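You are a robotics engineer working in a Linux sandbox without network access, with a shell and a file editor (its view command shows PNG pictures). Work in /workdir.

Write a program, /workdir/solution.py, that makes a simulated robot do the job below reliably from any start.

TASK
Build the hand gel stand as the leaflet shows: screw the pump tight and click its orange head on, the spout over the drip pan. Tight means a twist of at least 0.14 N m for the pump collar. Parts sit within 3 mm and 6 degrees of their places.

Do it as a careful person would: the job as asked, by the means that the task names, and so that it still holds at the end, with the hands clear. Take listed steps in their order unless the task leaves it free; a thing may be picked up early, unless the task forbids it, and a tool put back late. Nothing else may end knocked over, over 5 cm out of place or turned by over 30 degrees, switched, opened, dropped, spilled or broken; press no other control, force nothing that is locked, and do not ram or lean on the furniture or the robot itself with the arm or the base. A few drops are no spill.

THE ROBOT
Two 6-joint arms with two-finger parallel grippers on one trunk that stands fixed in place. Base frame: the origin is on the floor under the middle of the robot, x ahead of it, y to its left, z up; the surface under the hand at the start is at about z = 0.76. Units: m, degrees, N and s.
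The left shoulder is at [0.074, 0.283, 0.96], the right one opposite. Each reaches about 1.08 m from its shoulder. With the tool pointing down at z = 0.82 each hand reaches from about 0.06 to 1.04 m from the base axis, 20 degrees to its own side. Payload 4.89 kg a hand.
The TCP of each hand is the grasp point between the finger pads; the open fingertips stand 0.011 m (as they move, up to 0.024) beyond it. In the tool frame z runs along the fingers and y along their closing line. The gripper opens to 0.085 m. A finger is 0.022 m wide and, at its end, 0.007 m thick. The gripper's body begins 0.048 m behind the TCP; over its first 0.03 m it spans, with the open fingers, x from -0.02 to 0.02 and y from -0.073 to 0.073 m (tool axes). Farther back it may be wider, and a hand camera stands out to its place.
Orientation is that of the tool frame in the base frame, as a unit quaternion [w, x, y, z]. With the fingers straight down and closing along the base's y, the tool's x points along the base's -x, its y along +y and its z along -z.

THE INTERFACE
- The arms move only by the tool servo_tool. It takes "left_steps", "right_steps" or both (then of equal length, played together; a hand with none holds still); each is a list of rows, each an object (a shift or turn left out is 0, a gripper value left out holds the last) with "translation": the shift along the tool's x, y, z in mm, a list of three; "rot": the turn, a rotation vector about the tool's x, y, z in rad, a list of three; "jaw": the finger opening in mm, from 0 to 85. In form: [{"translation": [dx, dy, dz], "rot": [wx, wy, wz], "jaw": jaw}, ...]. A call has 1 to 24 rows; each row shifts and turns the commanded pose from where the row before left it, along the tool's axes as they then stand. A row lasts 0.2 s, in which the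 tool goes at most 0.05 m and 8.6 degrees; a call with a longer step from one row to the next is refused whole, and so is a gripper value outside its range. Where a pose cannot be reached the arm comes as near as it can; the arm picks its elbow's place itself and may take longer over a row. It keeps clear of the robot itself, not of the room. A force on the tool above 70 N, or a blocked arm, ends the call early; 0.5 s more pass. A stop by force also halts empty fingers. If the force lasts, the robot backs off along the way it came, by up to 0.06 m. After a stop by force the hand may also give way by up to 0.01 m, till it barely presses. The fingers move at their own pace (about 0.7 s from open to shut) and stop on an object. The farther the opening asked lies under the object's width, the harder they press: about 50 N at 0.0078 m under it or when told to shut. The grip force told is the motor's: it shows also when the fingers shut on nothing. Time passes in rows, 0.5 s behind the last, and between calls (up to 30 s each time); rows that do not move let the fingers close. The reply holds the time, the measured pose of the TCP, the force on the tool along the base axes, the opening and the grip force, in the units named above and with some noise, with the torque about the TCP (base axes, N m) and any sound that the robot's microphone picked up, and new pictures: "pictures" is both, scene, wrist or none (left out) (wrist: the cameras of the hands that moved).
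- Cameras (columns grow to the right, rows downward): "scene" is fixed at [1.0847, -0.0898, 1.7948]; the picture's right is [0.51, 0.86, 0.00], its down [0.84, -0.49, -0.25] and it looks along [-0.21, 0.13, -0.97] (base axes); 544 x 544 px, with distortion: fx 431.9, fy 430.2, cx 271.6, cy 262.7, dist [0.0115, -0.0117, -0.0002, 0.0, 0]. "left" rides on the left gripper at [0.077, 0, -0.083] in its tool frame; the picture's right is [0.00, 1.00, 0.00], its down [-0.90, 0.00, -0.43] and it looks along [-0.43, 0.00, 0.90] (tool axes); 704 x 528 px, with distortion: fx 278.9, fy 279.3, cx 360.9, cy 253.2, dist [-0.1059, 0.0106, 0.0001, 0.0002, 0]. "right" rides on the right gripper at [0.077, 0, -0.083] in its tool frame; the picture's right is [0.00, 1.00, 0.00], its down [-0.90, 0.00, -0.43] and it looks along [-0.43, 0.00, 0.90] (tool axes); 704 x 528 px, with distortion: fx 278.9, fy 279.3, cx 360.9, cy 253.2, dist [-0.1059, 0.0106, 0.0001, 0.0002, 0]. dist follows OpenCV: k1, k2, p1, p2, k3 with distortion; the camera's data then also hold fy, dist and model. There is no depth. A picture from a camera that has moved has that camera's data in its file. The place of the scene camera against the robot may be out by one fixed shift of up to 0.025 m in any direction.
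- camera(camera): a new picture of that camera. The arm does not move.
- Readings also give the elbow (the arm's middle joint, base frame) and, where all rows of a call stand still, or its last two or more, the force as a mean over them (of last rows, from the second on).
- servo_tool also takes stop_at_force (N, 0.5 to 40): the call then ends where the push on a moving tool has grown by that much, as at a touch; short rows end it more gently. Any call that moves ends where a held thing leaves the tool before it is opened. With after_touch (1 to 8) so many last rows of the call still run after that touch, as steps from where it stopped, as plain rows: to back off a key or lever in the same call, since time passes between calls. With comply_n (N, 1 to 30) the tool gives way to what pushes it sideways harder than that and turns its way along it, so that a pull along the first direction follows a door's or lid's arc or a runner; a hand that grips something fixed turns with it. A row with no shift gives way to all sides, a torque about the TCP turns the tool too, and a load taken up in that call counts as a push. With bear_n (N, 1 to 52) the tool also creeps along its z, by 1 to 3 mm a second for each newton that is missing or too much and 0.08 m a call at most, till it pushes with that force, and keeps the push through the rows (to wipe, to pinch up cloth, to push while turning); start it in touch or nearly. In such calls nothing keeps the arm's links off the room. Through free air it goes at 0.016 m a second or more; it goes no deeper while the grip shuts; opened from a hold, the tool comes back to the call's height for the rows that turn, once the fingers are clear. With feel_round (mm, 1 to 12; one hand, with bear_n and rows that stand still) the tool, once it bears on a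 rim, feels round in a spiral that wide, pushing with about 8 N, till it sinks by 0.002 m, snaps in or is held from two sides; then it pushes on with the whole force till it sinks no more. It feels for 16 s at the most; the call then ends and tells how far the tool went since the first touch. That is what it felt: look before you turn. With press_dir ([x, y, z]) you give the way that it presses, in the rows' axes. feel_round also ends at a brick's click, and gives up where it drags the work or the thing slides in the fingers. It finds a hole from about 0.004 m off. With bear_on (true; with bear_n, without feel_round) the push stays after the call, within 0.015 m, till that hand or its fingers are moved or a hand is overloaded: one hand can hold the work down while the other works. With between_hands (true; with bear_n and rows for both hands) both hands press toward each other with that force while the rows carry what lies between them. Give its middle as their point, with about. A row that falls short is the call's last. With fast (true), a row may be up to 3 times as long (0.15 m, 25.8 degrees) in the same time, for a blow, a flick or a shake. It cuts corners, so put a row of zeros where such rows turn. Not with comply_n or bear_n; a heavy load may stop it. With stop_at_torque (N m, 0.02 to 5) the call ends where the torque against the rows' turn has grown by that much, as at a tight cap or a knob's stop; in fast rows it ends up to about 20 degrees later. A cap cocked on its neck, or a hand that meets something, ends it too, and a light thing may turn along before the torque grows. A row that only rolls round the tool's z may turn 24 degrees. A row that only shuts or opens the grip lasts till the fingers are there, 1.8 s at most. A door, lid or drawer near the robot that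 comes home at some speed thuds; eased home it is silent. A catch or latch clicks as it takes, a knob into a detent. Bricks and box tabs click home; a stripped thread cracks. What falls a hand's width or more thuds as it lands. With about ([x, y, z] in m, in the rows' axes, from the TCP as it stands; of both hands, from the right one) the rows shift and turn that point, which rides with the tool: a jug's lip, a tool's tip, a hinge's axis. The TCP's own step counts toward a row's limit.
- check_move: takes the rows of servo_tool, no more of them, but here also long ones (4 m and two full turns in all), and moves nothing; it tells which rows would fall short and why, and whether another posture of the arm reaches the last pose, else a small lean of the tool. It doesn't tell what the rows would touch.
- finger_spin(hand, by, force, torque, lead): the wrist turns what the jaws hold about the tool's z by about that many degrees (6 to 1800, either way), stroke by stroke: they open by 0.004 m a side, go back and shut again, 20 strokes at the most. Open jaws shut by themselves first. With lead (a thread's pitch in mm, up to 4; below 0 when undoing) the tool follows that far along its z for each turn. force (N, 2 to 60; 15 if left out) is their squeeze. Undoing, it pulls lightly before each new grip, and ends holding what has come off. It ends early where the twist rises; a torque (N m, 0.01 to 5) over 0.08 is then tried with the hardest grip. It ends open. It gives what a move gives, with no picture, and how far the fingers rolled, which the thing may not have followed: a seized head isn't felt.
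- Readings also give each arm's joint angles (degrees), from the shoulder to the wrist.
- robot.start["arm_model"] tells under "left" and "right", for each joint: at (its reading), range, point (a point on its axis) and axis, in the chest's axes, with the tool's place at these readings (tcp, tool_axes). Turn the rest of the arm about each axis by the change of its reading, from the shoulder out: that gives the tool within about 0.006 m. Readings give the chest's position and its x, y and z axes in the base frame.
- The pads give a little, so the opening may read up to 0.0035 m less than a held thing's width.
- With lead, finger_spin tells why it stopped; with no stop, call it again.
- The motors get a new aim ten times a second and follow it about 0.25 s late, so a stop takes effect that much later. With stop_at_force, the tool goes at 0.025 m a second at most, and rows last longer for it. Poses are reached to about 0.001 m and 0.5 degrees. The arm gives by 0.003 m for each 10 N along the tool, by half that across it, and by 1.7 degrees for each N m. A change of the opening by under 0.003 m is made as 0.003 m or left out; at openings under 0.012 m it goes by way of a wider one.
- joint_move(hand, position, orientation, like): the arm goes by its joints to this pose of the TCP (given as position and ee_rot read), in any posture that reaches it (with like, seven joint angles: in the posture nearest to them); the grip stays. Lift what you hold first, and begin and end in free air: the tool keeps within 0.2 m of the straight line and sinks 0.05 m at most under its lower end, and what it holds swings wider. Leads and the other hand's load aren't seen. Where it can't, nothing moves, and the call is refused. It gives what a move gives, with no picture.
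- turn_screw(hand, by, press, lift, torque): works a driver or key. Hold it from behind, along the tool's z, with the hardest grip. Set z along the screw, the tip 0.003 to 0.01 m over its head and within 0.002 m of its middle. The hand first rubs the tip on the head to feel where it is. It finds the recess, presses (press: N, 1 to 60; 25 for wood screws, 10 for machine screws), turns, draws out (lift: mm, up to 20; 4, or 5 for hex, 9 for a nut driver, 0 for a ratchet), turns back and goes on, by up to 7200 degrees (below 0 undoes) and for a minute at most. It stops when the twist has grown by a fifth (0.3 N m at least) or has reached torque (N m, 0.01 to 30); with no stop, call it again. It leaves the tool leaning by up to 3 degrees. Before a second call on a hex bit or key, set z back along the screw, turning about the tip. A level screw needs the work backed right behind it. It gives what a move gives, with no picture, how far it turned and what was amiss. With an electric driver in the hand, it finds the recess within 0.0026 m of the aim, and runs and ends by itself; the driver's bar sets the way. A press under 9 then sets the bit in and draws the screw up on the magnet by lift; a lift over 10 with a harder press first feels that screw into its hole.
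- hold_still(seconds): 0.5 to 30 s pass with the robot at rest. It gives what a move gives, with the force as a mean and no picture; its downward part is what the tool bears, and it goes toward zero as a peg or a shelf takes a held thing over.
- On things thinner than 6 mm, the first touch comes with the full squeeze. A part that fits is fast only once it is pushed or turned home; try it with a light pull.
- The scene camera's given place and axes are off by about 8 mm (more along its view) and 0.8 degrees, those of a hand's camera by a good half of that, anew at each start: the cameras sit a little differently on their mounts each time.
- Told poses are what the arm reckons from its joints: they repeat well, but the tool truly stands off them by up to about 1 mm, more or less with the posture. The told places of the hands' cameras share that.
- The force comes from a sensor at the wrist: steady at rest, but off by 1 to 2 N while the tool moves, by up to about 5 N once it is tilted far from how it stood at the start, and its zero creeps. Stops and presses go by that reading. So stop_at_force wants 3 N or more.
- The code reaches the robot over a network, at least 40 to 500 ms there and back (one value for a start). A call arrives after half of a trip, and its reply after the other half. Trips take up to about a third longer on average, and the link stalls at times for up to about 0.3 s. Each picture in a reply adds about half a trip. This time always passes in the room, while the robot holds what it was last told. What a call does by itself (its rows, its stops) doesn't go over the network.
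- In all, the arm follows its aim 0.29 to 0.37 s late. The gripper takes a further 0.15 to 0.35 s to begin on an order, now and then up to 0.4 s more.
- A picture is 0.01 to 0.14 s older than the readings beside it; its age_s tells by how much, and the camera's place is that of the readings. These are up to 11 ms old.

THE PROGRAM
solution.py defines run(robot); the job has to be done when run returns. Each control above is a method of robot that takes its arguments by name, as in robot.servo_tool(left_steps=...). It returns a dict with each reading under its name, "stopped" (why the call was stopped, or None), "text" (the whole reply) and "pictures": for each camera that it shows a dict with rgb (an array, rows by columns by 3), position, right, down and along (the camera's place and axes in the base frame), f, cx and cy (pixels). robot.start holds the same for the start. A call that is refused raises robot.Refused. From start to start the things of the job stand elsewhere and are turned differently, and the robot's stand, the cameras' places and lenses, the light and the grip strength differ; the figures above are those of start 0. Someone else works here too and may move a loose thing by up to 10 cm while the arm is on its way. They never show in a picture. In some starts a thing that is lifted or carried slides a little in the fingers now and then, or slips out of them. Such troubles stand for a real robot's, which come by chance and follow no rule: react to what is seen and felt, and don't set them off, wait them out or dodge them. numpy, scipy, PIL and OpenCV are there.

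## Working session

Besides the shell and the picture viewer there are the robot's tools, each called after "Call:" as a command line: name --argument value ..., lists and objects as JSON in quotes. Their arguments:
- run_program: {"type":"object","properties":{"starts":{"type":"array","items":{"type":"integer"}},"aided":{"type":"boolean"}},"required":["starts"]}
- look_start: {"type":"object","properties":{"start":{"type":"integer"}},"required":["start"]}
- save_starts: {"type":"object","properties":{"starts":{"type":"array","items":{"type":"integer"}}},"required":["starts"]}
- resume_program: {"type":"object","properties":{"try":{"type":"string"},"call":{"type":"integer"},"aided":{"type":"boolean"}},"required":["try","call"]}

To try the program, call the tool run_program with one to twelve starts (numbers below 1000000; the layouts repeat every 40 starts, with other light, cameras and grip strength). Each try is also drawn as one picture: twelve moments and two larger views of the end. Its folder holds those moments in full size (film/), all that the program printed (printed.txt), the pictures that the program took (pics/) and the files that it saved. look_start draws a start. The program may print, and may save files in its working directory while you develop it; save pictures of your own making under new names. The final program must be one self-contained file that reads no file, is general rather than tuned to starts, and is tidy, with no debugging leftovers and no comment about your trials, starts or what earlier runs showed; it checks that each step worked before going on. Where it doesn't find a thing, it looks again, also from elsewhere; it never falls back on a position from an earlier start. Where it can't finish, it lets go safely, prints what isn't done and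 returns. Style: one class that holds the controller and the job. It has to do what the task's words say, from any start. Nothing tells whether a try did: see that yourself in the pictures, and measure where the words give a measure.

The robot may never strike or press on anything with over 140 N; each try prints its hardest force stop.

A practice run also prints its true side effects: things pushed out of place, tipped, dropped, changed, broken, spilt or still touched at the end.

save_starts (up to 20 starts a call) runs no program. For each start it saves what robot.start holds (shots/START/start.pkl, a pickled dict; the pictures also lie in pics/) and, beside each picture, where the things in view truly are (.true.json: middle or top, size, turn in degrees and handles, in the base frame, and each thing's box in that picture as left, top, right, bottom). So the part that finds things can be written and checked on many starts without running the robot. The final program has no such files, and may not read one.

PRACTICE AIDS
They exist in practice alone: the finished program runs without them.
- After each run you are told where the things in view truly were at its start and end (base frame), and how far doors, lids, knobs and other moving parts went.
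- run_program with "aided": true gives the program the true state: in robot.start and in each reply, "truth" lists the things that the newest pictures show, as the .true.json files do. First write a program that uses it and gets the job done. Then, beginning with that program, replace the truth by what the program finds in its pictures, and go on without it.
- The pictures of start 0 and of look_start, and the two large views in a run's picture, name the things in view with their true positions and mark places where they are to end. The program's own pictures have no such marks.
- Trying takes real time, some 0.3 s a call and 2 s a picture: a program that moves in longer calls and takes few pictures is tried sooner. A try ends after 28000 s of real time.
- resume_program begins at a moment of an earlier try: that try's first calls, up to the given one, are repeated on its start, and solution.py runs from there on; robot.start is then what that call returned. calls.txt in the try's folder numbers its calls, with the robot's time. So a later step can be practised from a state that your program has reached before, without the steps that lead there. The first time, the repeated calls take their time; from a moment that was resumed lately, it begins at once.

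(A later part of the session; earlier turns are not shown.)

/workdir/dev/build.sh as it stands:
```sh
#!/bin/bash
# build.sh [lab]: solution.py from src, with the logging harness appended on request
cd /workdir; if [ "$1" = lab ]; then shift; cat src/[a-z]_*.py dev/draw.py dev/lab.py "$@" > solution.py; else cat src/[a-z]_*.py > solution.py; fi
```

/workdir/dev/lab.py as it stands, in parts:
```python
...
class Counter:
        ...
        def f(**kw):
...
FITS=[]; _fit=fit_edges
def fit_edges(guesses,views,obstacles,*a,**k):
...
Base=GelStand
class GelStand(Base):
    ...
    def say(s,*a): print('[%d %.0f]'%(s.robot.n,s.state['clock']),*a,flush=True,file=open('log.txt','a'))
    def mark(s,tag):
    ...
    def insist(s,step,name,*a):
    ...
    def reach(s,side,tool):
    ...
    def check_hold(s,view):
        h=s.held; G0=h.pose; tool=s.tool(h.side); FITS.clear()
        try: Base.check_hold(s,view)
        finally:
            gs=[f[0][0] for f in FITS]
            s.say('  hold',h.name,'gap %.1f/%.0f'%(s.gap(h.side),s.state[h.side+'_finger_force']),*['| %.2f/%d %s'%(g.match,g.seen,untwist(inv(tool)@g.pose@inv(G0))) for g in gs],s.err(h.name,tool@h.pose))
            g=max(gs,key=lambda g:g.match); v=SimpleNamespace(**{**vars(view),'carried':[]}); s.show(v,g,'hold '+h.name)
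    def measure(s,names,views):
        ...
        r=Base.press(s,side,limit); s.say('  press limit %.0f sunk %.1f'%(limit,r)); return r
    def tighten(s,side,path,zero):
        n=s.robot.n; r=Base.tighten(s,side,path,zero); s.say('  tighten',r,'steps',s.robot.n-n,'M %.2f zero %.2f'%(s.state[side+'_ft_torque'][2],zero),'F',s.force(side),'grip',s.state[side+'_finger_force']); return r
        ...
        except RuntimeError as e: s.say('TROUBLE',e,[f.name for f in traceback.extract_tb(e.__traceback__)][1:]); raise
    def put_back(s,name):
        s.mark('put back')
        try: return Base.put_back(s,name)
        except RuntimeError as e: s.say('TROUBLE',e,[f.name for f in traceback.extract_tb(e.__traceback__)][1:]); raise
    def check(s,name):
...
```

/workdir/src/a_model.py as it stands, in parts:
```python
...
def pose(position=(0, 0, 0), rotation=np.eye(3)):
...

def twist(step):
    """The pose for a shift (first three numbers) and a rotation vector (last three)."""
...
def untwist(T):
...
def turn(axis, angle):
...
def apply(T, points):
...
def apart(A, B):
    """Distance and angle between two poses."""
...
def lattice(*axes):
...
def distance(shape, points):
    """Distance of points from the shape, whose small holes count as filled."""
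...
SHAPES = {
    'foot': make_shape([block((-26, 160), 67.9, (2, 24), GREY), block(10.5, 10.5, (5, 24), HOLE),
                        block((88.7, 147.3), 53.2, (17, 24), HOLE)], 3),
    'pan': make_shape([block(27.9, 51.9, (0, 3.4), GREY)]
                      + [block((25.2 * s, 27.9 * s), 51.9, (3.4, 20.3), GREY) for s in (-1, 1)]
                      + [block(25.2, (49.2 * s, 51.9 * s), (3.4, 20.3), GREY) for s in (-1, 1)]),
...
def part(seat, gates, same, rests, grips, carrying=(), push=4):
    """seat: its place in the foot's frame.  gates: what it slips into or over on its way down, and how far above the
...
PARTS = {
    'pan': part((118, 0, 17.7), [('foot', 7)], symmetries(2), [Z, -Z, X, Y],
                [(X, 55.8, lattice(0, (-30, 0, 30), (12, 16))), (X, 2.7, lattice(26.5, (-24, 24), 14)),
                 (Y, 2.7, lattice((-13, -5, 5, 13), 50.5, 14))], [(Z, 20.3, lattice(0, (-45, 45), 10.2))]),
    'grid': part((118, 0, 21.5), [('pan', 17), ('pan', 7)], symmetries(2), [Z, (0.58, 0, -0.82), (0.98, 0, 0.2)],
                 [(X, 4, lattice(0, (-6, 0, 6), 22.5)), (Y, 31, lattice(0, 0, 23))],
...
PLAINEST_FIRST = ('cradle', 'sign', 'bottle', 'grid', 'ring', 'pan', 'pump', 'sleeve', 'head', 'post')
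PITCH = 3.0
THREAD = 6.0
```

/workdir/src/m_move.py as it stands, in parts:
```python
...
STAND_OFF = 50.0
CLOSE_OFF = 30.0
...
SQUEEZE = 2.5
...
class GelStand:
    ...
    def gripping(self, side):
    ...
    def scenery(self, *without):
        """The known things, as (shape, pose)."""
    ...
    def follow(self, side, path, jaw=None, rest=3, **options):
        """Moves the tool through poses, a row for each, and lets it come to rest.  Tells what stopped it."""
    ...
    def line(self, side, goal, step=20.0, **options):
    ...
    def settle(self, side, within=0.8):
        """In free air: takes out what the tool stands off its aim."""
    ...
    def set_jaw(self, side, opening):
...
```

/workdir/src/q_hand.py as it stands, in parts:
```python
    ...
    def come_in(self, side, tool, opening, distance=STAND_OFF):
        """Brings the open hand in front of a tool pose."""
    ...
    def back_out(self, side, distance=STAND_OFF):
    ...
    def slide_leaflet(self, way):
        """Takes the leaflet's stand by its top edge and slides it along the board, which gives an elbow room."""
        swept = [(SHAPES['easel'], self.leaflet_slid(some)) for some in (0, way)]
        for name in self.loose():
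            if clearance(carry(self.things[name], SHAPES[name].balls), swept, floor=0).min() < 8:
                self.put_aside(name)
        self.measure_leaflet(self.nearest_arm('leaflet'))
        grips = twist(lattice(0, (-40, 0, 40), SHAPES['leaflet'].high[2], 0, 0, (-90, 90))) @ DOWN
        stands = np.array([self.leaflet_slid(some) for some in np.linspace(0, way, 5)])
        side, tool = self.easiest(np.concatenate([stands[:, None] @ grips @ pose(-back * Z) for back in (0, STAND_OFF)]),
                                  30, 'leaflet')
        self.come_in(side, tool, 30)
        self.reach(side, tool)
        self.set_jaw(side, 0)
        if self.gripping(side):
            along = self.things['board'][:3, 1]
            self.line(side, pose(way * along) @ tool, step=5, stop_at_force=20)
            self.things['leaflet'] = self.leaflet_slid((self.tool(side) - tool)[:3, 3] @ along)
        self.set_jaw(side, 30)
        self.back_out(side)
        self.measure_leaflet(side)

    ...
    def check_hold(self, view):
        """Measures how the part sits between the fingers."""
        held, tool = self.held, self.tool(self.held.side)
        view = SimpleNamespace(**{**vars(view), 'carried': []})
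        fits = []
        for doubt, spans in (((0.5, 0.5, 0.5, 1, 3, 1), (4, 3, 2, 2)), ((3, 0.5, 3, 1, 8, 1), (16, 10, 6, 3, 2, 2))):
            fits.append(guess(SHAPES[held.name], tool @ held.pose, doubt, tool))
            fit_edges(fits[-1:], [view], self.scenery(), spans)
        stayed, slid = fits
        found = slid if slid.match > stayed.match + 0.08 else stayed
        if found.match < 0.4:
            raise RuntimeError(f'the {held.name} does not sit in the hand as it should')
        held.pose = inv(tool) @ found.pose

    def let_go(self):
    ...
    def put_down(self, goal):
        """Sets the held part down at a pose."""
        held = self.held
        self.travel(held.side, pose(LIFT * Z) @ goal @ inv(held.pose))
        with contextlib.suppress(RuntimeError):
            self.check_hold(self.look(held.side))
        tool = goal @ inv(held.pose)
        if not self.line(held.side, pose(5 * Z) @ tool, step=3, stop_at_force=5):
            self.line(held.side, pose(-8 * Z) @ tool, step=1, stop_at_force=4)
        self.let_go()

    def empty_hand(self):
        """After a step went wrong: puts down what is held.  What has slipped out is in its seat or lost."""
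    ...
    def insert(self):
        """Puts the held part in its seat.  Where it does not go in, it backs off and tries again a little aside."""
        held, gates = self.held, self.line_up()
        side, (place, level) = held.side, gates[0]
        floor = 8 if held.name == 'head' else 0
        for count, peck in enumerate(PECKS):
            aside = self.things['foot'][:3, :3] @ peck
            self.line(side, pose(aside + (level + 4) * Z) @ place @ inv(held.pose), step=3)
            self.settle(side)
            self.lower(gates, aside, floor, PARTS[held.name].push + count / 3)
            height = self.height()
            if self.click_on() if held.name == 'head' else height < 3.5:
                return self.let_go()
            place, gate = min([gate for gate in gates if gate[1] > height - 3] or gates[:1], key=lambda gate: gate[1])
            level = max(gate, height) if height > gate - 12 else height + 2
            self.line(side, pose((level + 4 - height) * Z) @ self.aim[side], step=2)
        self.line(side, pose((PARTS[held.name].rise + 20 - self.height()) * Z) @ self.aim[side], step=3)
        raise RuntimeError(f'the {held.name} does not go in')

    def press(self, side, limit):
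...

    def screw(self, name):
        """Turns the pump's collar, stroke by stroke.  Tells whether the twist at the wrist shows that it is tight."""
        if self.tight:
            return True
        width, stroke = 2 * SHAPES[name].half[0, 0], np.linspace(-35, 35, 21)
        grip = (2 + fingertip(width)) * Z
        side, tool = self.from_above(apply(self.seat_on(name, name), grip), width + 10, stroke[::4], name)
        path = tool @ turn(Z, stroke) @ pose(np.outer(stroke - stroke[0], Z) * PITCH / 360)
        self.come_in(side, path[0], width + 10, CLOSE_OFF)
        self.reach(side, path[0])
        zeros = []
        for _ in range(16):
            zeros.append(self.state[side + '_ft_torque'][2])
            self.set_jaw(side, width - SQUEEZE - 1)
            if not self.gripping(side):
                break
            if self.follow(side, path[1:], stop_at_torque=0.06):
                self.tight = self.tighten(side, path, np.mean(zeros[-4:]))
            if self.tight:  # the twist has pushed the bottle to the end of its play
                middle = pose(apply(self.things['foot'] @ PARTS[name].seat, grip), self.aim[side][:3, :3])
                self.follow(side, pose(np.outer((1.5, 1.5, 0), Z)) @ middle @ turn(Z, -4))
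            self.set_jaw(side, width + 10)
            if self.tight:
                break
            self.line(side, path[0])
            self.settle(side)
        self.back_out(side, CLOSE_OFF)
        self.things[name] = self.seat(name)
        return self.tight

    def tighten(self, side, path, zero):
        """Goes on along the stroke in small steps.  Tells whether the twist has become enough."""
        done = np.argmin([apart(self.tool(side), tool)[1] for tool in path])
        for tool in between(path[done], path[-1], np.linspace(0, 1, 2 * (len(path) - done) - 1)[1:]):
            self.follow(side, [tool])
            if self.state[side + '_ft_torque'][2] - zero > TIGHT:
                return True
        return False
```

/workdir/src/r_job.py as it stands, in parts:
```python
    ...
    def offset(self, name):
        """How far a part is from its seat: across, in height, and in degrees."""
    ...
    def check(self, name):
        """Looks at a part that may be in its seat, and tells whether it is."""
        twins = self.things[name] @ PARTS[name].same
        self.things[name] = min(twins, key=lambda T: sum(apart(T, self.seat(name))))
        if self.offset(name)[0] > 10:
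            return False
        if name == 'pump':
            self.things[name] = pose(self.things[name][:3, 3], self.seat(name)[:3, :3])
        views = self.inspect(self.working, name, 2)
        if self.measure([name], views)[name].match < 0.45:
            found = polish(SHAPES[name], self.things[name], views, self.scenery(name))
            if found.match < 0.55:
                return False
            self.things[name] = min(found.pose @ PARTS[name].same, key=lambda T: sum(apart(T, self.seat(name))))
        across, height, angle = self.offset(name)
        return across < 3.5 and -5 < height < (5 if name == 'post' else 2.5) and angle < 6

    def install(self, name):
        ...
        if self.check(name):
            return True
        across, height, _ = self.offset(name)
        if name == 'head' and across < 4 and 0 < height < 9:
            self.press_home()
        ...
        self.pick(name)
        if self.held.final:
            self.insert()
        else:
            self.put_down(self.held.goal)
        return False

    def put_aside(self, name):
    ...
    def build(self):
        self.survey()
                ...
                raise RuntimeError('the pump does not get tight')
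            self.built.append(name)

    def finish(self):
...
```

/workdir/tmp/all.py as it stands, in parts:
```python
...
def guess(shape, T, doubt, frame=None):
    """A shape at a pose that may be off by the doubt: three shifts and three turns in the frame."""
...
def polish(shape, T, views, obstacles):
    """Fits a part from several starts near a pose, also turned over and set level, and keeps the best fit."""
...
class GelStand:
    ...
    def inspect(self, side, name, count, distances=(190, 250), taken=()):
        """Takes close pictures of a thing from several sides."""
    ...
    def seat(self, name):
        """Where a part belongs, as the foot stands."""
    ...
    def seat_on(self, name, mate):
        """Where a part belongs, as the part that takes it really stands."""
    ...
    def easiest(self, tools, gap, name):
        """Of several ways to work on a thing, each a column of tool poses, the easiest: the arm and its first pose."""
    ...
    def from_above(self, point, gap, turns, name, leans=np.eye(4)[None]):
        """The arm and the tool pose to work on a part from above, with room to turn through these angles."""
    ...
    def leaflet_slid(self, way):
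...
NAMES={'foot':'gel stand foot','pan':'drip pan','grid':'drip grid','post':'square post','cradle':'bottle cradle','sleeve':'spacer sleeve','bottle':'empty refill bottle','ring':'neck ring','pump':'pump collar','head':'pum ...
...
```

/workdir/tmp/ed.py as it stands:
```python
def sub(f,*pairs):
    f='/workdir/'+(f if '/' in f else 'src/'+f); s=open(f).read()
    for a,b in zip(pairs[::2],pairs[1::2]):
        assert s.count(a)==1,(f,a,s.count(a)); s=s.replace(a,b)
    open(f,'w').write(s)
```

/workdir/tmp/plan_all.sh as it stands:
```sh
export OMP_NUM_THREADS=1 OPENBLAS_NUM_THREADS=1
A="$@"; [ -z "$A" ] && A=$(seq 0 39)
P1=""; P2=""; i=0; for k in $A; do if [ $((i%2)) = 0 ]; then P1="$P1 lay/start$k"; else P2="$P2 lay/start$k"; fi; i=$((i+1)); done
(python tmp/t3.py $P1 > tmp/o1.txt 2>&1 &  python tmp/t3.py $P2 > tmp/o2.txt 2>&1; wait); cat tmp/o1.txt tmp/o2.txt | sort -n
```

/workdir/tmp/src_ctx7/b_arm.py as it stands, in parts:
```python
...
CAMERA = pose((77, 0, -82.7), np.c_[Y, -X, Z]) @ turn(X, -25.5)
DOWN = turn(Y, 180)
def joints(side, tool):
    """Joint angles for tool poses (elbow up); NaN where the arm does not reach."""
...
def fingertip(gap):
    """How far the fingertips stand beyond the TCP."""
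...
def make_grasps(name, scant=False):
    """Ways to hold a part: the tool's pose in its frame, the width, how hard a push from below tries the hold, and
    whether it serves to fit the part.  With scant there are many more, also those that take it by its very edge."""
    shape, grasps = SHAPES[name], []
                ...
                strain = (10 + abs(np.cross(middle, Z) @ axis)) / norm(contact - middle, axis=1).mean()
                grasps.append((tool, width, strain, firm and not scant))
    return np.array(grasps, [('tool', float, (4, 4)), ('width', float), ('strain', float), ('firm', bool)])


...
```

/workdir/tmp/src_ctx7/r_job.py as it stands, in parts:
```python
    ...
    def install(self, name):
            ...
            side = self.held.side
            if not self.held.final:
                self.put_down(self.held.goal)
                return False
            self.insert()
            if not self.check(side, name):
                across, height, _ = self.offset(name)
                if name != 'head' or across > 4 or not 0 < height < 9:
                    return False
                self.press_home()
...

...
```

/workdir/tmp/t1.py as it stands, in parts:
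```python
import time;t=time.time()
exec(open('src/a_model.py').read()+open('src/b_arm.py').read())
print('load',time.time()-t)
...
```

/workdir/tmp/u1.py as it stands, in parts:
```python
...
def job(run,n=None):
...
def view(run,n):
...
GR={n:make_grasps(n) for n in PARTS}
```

View /workdir/tmp/m.png

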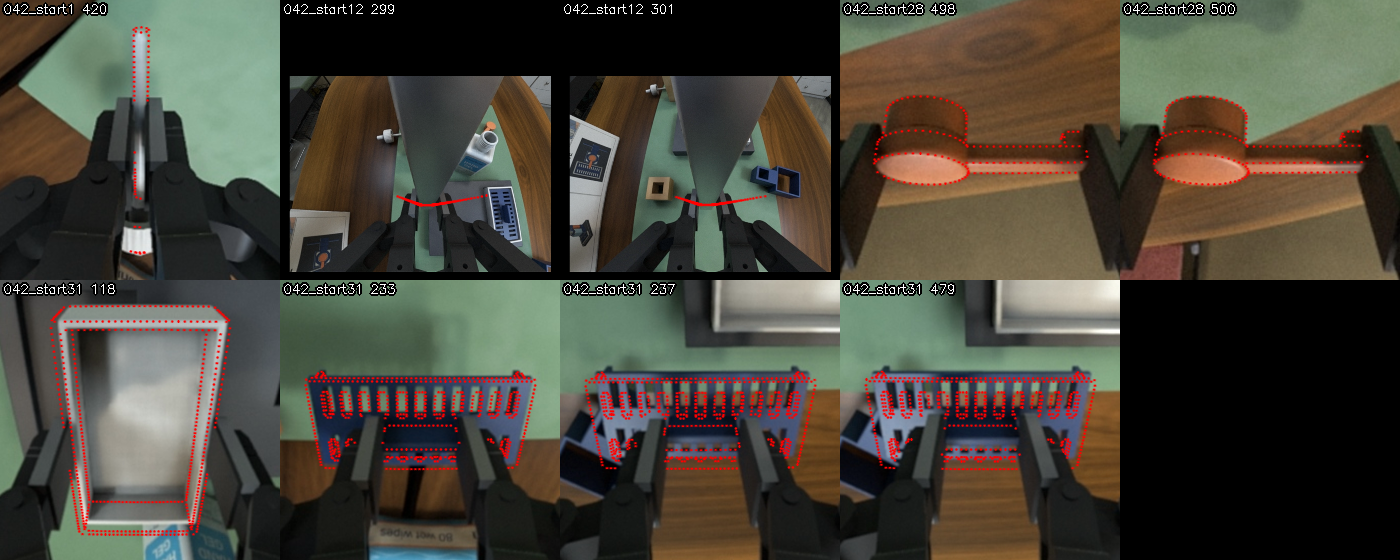

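```bash
cd /workdir && python - <<'EOF'
exec(open('/workdir/tmp/ed.py').read())
sub('q_hand.py',
'''        grips = twist(lattice(0, (-40, 0, 40), SHAPES['leaflet'].high[2], 0, 0, (-90, 90))) @ DOWN
        stands = np.array([self.leaflet_slid(some) for some in np.linspace(0, way, 5)])
        side, tool = self.easiest(np.concatenate([stands[:, None] @ grips @ pose(-back * Z) for back in (0, STAND_OFF)]),
                                  30, 'leaflet')
''','''        spots = twist(lattice(0, np.arange(-160, 161, 40), SHAPES['leaflet'].high[2], (-25, 0, 25), 0, 0))
        grips = (spots[:, None] @ turn(Z, (-90, 90)) @ DOWN).reshape(-1, 4, 4)
        tools = np.array([self.leaflet_slid(some) @ grips for some in np.linspace(0, way, 5)])
        side, tool = self.easiest(np.r_[tools, tools @ pose(-STAND_OFF * Z)], 30, 'leaflet')
''',
'''        fits = []
        for doubt, spans in (((0.5, 0.5, 0.5, 1, 3, 1), (4, 3, 2, 2)), ((3, 0.5, 3, 1, 8, 1), (16, 10, 6, 3, 2, 2))):
            fits.append(guess(SHAPES[held.name], tool @ held.pose, doubt, tool))
            fit_edges(fits[-1:], [view], self.scenery(), spans)
        stayed, slid = fits
        found = slid if slid.match > stayed.match + 0.08 else stayed
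        if found.match < 0.4:
''','''
        def fit(slide, doubt, spans):
            found = guess(SHAPES[held.name], tool @ twist(slide) @ held.pose, doubt, tool)
            fit_edges([found], [view], self.scenery(), spans)
            return found

        stayed, loose = fit(np.zeros(6), (0.5, 0.5, 0.5, 1, 3, 1), (4, 3, 2, 2)), (3, 0.5, 3, 1, 8, 1)
        slid = [fit(np.zeros(6), loose, (16, 10, 6, 3, 2, 2))]
        if max(stayed.match, slid[0].match) < 0.66:
            slid += [fit(slide, loose, (8, 5, 3, 2, 2)) for slide in SLIDES]
        found = max([stayed, *slid], key=lambda found: found.match + 0.08 * (found is stayed))
        if found.match < 0.45:
''',
'''        """Puts the held part in its seat.  Where it does not go in, it backs off and tries again a little aside."""''',
'''        """Puts the held part in its seat; where it jams, tries again a little aside.  Tells whether it went in."""''',
'''                return self.let_go()
''','''                self.let_go()
                return True
''',
'''        raise RuntimeError(f'the {held.name} does not go in')
''','''        return False
''')
s=open('src/q_hand.py').read(); a=s.index("    def screw(self, name):"); b=s.index("    def tighten(")
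s=s[:a]+'''    def aim_at_collar(self, turns):
        """Picks the arm to take the pump's collar from above, and measures with it, since the arms differ a little.
        Returns the arm, its tool pose at the collar, and how far the bottle stands off the middle of its place."""
        def middle():
            return apply(self.things['foot'] @ PARTS['pump'].seat, (2 + fingertip(COLLAR)) * Z)

        side, tool = self.from_above(middle(), COLLAR + 10, turns, 'pump')
        self.measure(['bottle'], self.inspect(side, 'bottle', 3))
        shift = (self.seat_on('pump', 'bottle') - self.seat('pump'))[:3, 3]
        return side, pose(middle() + shift, tool[:3, :3]), shift

    def shift_bottle(self, side, goal):
        """Carries the bottle by the gripped collar, just clear of the foot, to this tool pose."""
        self.follow(side, [pose(1.5 * Z) @ goal])
        self.settle(side, 0.6)
        self.follow(side, [goal])

    def screw(self, name):
        """Turns the pump's collar, stroke by stroke.  Tells whether the twist at the wrist shows that it is tight."""
        if self.tight:
            return True
        stroke, zeros = np.linspace(-35, 35, 21), []
        side, tool, shift = self.aim_at_collar(stroke[::4])
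        path = tool @ turn(Z, stroke) @ pose(np.outer(stroke - stroke[0], Z) * PITCH / 360)
        self.come_in(side, path[0], COLLAR + 10, CLOSE_OFF)
        self.reach(side, path[0])
        for _ in range(16):
            zeros.append(self.state[side + '_ft_torque'][2])
            self.set_jaw(side, COLLAR - SQUEEZE - 1)
            if not self.gripping(side):
                break
            if self.follow(side, path[1:], stop_at_torque=0.06):
                self.tight = self.tighten(side, path, np.mean(zeros[-4:]))
            if self.tight:  # the twist has pushed the bottle to the end of its play
                self.shift_bottle(side, pose(tool[:3, 3] - shift, self.aim[side][:3, :3]) @ turn(Z, -4))
            self.set_jaw(side, COLLAR + 10)
            if self.tight:
                break
            self.line(side, path[0])
            self.settle(side)
        self.back_out(side, CLOSE_OFF)
        self.things[name] = self.seat(name)
        return self.tight

'''+s[b:]+'''
    def centre(self, name):
        """Tells whether the bottle stands in the middle of its play; if it does not, shifts it there."""
        side, tool, shift = self.aim_at_collar([])
        if norm(shift) < 1.6:
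            return True
        self.come_in(side, tool, COLLAR + 10, CLOSE_OFF)
        self.reach(side, tool)
        self.set_jaw(side, COLLAR - SQUEEZE)
        self.shift_bottle(side, pose(-shift) @ tool)
        self.set_jaw(side, COLLAR + 10)
        self.back_out(side, CLOSE_OFF)
        self.things[name] = self.seat(name)
        return False
'''
open('src/q_hand.py','w').write(s)
sub('a_model.py',"PITCH = 3.0\n","COLLAR = 33.8\nPITCH = 3.0\n")
sub('m_move.py',"[:13]\n","[:13]\nSLIDES = lattice((-7, 0, 7), 0, (0, 6, 12), 0, (-10, 0, 10), 0)\n")
sub('r_job.py','''        twins = self.things[name] @ PARTS[name].same
        self.things[name] = min(twins, key=lambda T: sum(apart(T, self.seat(name))))
        if self.offset(name)[0] > 10:
''','''        def nearest_twin(T):
            return min(T @ PARTS[name].same, key=lambda twin: sum(apart(twin, self.seat(name))))

        self.things[name] = nearest_twin(self.things[name])
        if self.offset(name)[0] > 10:
''',
'''        if self.measure([name], views)[name].match < 0.45:
            found = polish(SHAPES[name], self.things[name], views, self.scenery(name))
            if found.match < 0.55:
                return False
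            self.things[name] = min(found.pose @ PARTS[name].same, key=lambda T: sum(apart(T, self.seat(name))))
        across, height, angle = self.offset(name)
        return across < 3.5 and -5 < height < (5 if name == 'post' else 2.5) and angle < 6
''','''        match = self.measure([name], views)[name].match
        if match < 0.66:
            found = polish(SHAPES[name], self.things[name], views, self.scenery(name))
            if found.match > max(match + 0.06, 0.55):
                self.things[name], match = nearest_twin(found.pose), found.match
        across, height, angle = self.offset(name)
        play = 5 if name in ('bottle', 'pump', 'head') else 3
        return match > 0.5 and across < play and -5 < height < (4 if name == 'post' else 2.5) and angle < 6
''',
"across < 4 and 0 < height < 9","across < 5 and 0 < height < 9",
'''        if self.held.final:
            self.insert()
        else:
            self.put_down(self.held.goal)
        return False
''','''        if not self.held.final:
            self.put_down(self.held.goal)
        elif not self.insert():
            print(f'The {name} does not go in.')
            for mate in dict(PARTS[name].gates).keys() & self.built[-1:] - {'pump'}:
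                self.insist(self.install, mate, 6)
        return False
''',
'''            self.built.append(name)
''','''            if name == 'head' and not self.insist(self.centre, 'bottle', 4):
                print('The bottle stands a little off the middle of its place.')
            self.built.append(name)
''')
sub('r_job.py',"dict(PARTS[name].gates).keys() & self.built[-1:] - {'pump'}","(dict(PARTS[name].gates).keys() - {'pump'}) & set(self.built[-1:])")
sub('b_arm.py','''    """Ways to hold a part: the tool's pose in its frame, the width, how hard a push from below tries the hold, and
    whether it serves to fit the part.  With scant there are many more, also those that take it by its very edge."""''',
'''    """Ways to hold a part: the tool's pose in its frame, the width, what speaks against the hold (a push from below
    turns the part, or it blocks the camera), and whether it serves to fit the part.  With scant there are many more,
    also those that take it by its very edge."""''',
'''                grasps.append((tool, width, strain, firm and not scant))''','''                strain += (45 / distance(shape, apply(tool, CAMERA[None, :3, 3]))[0]) ** 4
                grasps.append((tool, width, strain, firm and not scant))''')
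sub('dev/lab.py',"""gs=[f[0][0] for f in FITS]
""","""gs=[f[0][0] for f in FITS]; gs=gs[:2]+([max(gs[2:],key=lambda g:g.match)] if gs[2:] else [])
""","""    def put_back(s,name):""","""    def aim_at_collar(s,turns):
        r=Base.aim_at_collar(s,turns); s.say('  collar',r[0],'shift',r[2][:2]); return r
    def centre(s,name):
        s.mark('centre')
        try: return Base.centre(s,name)
        except RuntimeError as e: s.say('TROUBLE',e,[f.name for f in traceback.extract_tb(e.__traceback__)][1:]); raise
    def put_back(s,name):""")
EOF
cat > tmp/v3.py <<'EOF'
exec(open('/workdir/tmp/u1.py').read())
for n in PARTS:
    g=GR[n]; d=distance(SHAPES[n],apply(g['tool'],CAMERA[:3,3])); print(n,len(g),np.percentile(d,(0,10,50)).round(),end='; ')
print()
for l in open('tmp/lowholds.txt'):
    run,n,name=l.split()[:3]; run='runs/'+run
    ns=[int(f[:-4]) for f in os.listdir(run+'/views') if int(f[:-4])<=int(n)]; v=view(run,max(ns))
    J=job(run,int(n)); J.things=v.things; J.held=SimpleNamespace(**v.held); J.tool=lambda s:v.tool; t=time.time()
    try: J.check_hold(v); r='ok'
    except RuntimeError as e: r='FAIL'
    tr=v.truth.get(NAMES[name]); print(run,n,name,r,untwist(J.held.pose@inv(v.held['pose'])),tr and apply(v.tool@J.held.pose,SHAPES[name].middle)-1000*np.array(tr['centre']),'%.1fs'%(time.time()-t))
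# leaflet grips
for run,n,way in (('runs/042_start12',702,224),('runs/042_start10',60,-90)):
    J=job(run,n)
    spots = twist(lattice(0, np.arange(-160, 161, 40), SHAPES['leaflet'].high[2], (-25, 0, 25), 0, 0))
    grips = (spots[:, None] @ turn(Z, (-90, 90)) @ DOWN).reshape(-1, 4, 4)
    tools = np.array([J.leaflet_slid(some) @ grips for some in np.linspace(0, way, 5)])
    side,tool=J.easiest(np.r_[tools, tools @ pose(-STAND_OFF * Z)], 30, 'leaflet'); print(side,untwist(inv(J.things['leaflet'])@tool@inv(DOWN)),joints(side,tool))
# pan check
run='runs/042_start31'; J=job(run,121); V=[view(run,n) for n in (123,126)]; J.inspect=lambda *a:V; print(J.check('pan'),J.offset('pan'))
EOF
python tmp/v3.py
```

```text
pan 396 [ 36.  62. 100.]; grid 243 [ 46.  76. 105.]; post 140 [ 12.  42. 106.]; cradle 574 [ 35.  65. 101.]; sleeve 480 [ 77.  89. 103.]; bottle 442 [50. 66. 89.]; ring 480 [ 37.  61. 110.]; pump 486 [ 32.  51. 101.]; head 676 [ 75.  90. 110.]; sign 674 [ 31.  50. 103.]; 
runs/042_start1 420 pump ok [ -5.14  -0.48  12.41   0.69 -10.3   -0.02] [ 4.41 -6.4  -8.51] 0.3s
runs/042_start12 299 post ok [ 7.43 -0.54 -0.44  0.83 -8.55  0.19] [-0.26  0.48  7.1 ] 0.3s
runs/042_start12 301 post ok [-1.17 -0.25  6.46  0.34 -8.79  0.06] [ 0.09 -0.34 -0.74] 0.3s
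runs/042_start28 498 head ok [ 0.1   0.3  -0.02  0.1   0.7  -0.08] [-0.55  0.79 -0.32] 0.4s
runs/042_start28 500 head ok [-0.01 -0.07 -0.02  0.1  -0.74  0.2 ] [ 0.16  0.63 -0.62] 0.4s
runs/042_start31 118 pan ok [-1.09  0.51  5.83  0.01  0.52  0.06] [-0.83  0.4   0.21] 0.7s
runs/042_start31 233 grid ok [ 0.32 -0.15  0.67 -0.06  0.96 -0.21] [-0.43  0.5   2.46] 1.3s
runs/042_start31 237 grid ok [-0.27  0.56  8.64 -0.32 -0.5   0.05] [-0.48  0.08  0.59] 1.4s
runs/042_start31 479 grid ok [ 0.23  0.34  6.4  -0.31  0.19 -0.14] [-0.3   0.77  0.12] 1.4s
left [  0. 160. 297.   0.  -0. -90.] [ 45.56   0.33 118.2  138.93 111.15 -45.92]
left [  0. 160. 297.  -0.   0. -90.] [ 25.7  -26.35 138.16 136.96 102.01 -65.84]
False (np.float64(4.657299636001967), np.float64(2.893378261489943), np.float64(7.657881998501228))
```

```bash
cd /workdir && python - <<'EOF'
exec(open('/workdir/tmp/ed.py').read())
sub('q_hand.py','''        stayed, loose = fit(np.zeros(6), (0.5, 0.5, 0.5, 1, 3, 1), (4, 3, 2, 2)), (3, 0.5, 3, 1, 8, 1)
        slid = [fit(np.zeros(6), loose, (16, 10, 6, 3, 2, 2))]
        if max(stayed.match, slid[0].match) < 0.66:
            slid += [fit(slide, loose, (8, 5, 3, 2, 2)) for slide in SLIDES]
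        found = max([stayed, *slid], key=lambda found: found.match + 0.08 * (found is stayed))
''','''        def better(old, new, margin):
            return new if new.match > old.match + margin else old

        firm, loose = (0.5, 0.5, 0.5, 1, 3, 1), (3, 0.5, 3, 1, 8, 1)
        found = better(fit(np.zeros(6), firm, (4, 3, 2, 2)), fit(np.zeros(6), loose, (16, 10, 6, 3, 2, 2)), 0.08)
        if found.match < 0.66:
            fits = [fit(slide, loose, (8, 5, 3, 2, 2)) for slide in SLIDES]
            found = better(found, max(fits, key=lambda slid: slid.match), 0.16)
''')
EOF
python tmp/v3.py | sed -n 2,10p; bash tmp/plan_all.sh
```

```text
runs/042_start1 420 pump ok [ -5.14  -0.48  12.41   0.69 -10.3   -0.02] [ 4.41 -6.4  -8.51] 0.3s
runs/042_start12 299 post ok [ 7.43 -0.54 -0.44  0.83 -8.55  0.19] [-0.26  0.48  7.1 ] 0.3s
runs/042_start12 301 post ok [-1.17 -0.25  6.46  0.34 -8.79  0.06] [ 0.09 -0.34 -0.74] 0.3s
runs/042_start28 498 head ok [ 0.1   0.3  -0.02  0.1   0.7  -0.08] [-0.55  0.79 -0.32] 0.4s
runs/042_start28 500 head ok [-0.01 -0.07 -0.02  0.1  -0.74  0.2 ] [ 0.16  0.63 -0.62] 0.4s
runs/042_start31 118 pan ok [-1.09  0.51  5.83  0.01  0.52  0.06] [-0.83  0.4   0.21] 0.7s
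runs/042_start31 233 grid ok [ 0.32 -0.15  0.67 -0.06  0.96 -0.21] [-0.43  0.5   2.46] 1.3s
runs/042_start31 237 grid ok [-0.27  0.56  8.64 -0.32 -0.5   0.05] [-0.48  0.08  0.59] 1.4s
runs/042_start31 479 grid ok [ 0.23  0.34  6.4  -0.31  0.19 -0.14] [-0.3   0.77  0.12] 1.4s
0: paR23 grR11 poL9 crR22>L13 slR15 boL11 riL15 puL25>L15 scL heL28>L12 prL siL9 11s
rss 211
rss 212
1: pa[le -225]L25>L12 grR21>L12 poR9 crR26>R16 slR14 boL11 riL25>L15 puR25>R16 scL heL15 prL siL10 17s
2: paR12 grR10 poR9 crR13 slR14 boL11 riL15 puR24>R15 scR heR26>R12 prR siL9 11s
3: paL11 grL10 poL9 crR12 slL14 boR10 riL15 puR24>R14 scL heL12 prL siR10 10s
4: paL11 grL12 poL9 crR12 slR14 boR10 riR15 puL24>L14 scR heL12 prR siR9 12s
5: paL11 grL10 poL9 crR12 slL15 boR10 riR15 puR17 scR heR13 prR siR9 6s
6: paR11 grL10 poR9 crR12 slL15 boR10 riR14 puR20 scR heR13 prR siR9 5s
7: paL11 grL10 poL9 crR12 slL14 boR10 riR15 puL15 scL heL12 prL siR10 7s
8: (riL28) paR12 grR10 poR9 crR22>R12 slR15 boL11 riL15 puL15 scL heR13 prL siL23>L9 13s
9: paL12 grL10 poL9 crR12 slL14 boR16 riR15 puR24>R14 scR heL12 prR siR9 10s
10:[le -90] (riL24) paR11 grR10 poR9 crR16 slR14 boL11 riR15 puL17 scR heL12 prR siL9 13s
11:[le 135][pu] (heR26) paR14 grR10 poR9 crR13 slR14 boL11 riL15 puR15 scR heR13 prR siL9 15s
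12:[le -225] (heL27) paL14 grR14 poL9 crR24>L13 slR15 boL11 riL15 puL15 scL heL13 prL siL9 13s
13: paL11 grL10 poL9 crL12 slL14 boR10 riL15 puL15 scL heL12 prL siR9 7s
14:[le 135][si] (heR28) paR12 grR10 poR9 crR13 slR15 boR11 riL15 puR17 scR heR13 prR siR24>R15 18s
15: paL11 grL10 poL9 crL12 slR14 boR10 riR15 puR20 scR heL14 prR siR10 6s
16: paL11 grL9 poL9 crL12 slL15 boR10 riR15 puR24>R14 scR heR12 prR siR9 13s
17: paR12 grR10 poR9 crR12 slR15 boL11 riL26>R15 puR24>R15 scR heR14 prR siL9 11s
18: paR27>R12 grR10 poR9 crR15 slR14 boL11 riL15 puR16 scR heL25>L13 prR siL9 11s
19: (crL28) paR12 grR11 poR9 crR15 slR14 boL11 riL16 puR16 scL heL13 prL siL9 9s
20: paR12 grR10 poR9 crL24>L13 slR14 boL16 riL16 puL19 scR heL12 prR siL9 6s
21: paR12 grR10 poR9 crR15 slR14 boR11 riR17 puL29>L15 scR heR25>R12 prR siL26>L16 15s
22: paL12 grL9 poL9 crR12 slL24>L14 boR21>R12 riR15 puL18 scR heR13 prR siR9 16s
23: paL12 grL10 poL9 crR12 slL14 boR10 riR15 puL24>L14 scR heL13 prR siR9 12s
24: paR11 grR10 poR9 crR12 slR14 boR11 riL15 puL19 scR heL24>L13 prR siR9 7s
25: paR12 grR11 poR9 crL15 slR15 boR13 riL15 puR25>R15 scR heL13 prR siL26>L17 13s
26: paR25>L15 grL13 poL9 crR24>L15 slR14 boL11 riL15 puL25>L15 scL heL14 prL siR31>R21 12s
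27: paL11 grL10 poL9 crR12 slL15 boR10 riR15 puR25>R14 scL heL13 prL siR11 11s
28:[le 90] (crR22) paR13 grR10 poR9 crL14 slR15 boL11 riL16 puR16 scL heL27>L12 prL siL9 19s
29: paR12 grR10 poR9 crR13 slR14 boL15 riL15 puR24>R15 scR heR14 prR siR9 9s
30: paL22 grR11 poR9 crR14 slR15 boL11 riL24>L15 puR18 scR heL24>L12 prR siR9 8s
31: (heR28) paR11 grR11 poR9 crR22>R12 slR14 boR11 riL15 puR18 scR heR12 prR siR9 9s
32: paR13 grR10 poR9 crR13 slR14 boL24>L15 riL15 puR19 scR heR14 prR siL9 8s
33: paL11 grL12 poL9 crL12 slL14 boR10 riR15 puR17 scR heL13 prR siR9 6s
34: paL11 grL10 poL10 crL13 slL14 boR10 riR15 puR17 scR heR13 prR siL23 5s
35: paL11 grL11 poL9 crR12 slR14 boR12 riR15 puR27>R14 scR heR12 prR siR9 10s
36: paL11 grL9 poL9 crL12 slL14 boR10 riR15 puR18 scL heL12 prL siR10 6s
37: paR13 grR10 poR9 crR12 slR14 boR11 riL25>L15 puR16 scR heR14 prR siR9 7s
38: paR28>R12 grR10 poR9 crR15 slR15 boR11 riL32>L15 puL21 scR heL25>L13 prR siR9 10s
39:[le -90][si] (heL25) paR12 grR10 poR9 crR23>R13 slR14 boR24>R15 riL15 puR27>R15 scR heL13 prR siL17 19s
```

```bash
cd /workdir && python - <<'EOF'
exec(open('/workdir/tmp/ed.py').read())
sub('q_hand.py',"        if found.match < 0.66:\n","        if found.match < 0.66 and found.seen > 100:\n")
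EOF
dev/build.sh lab; python -c "import ast;ast.parse(open('solution.py').read())"
```

```text
(no output)
```

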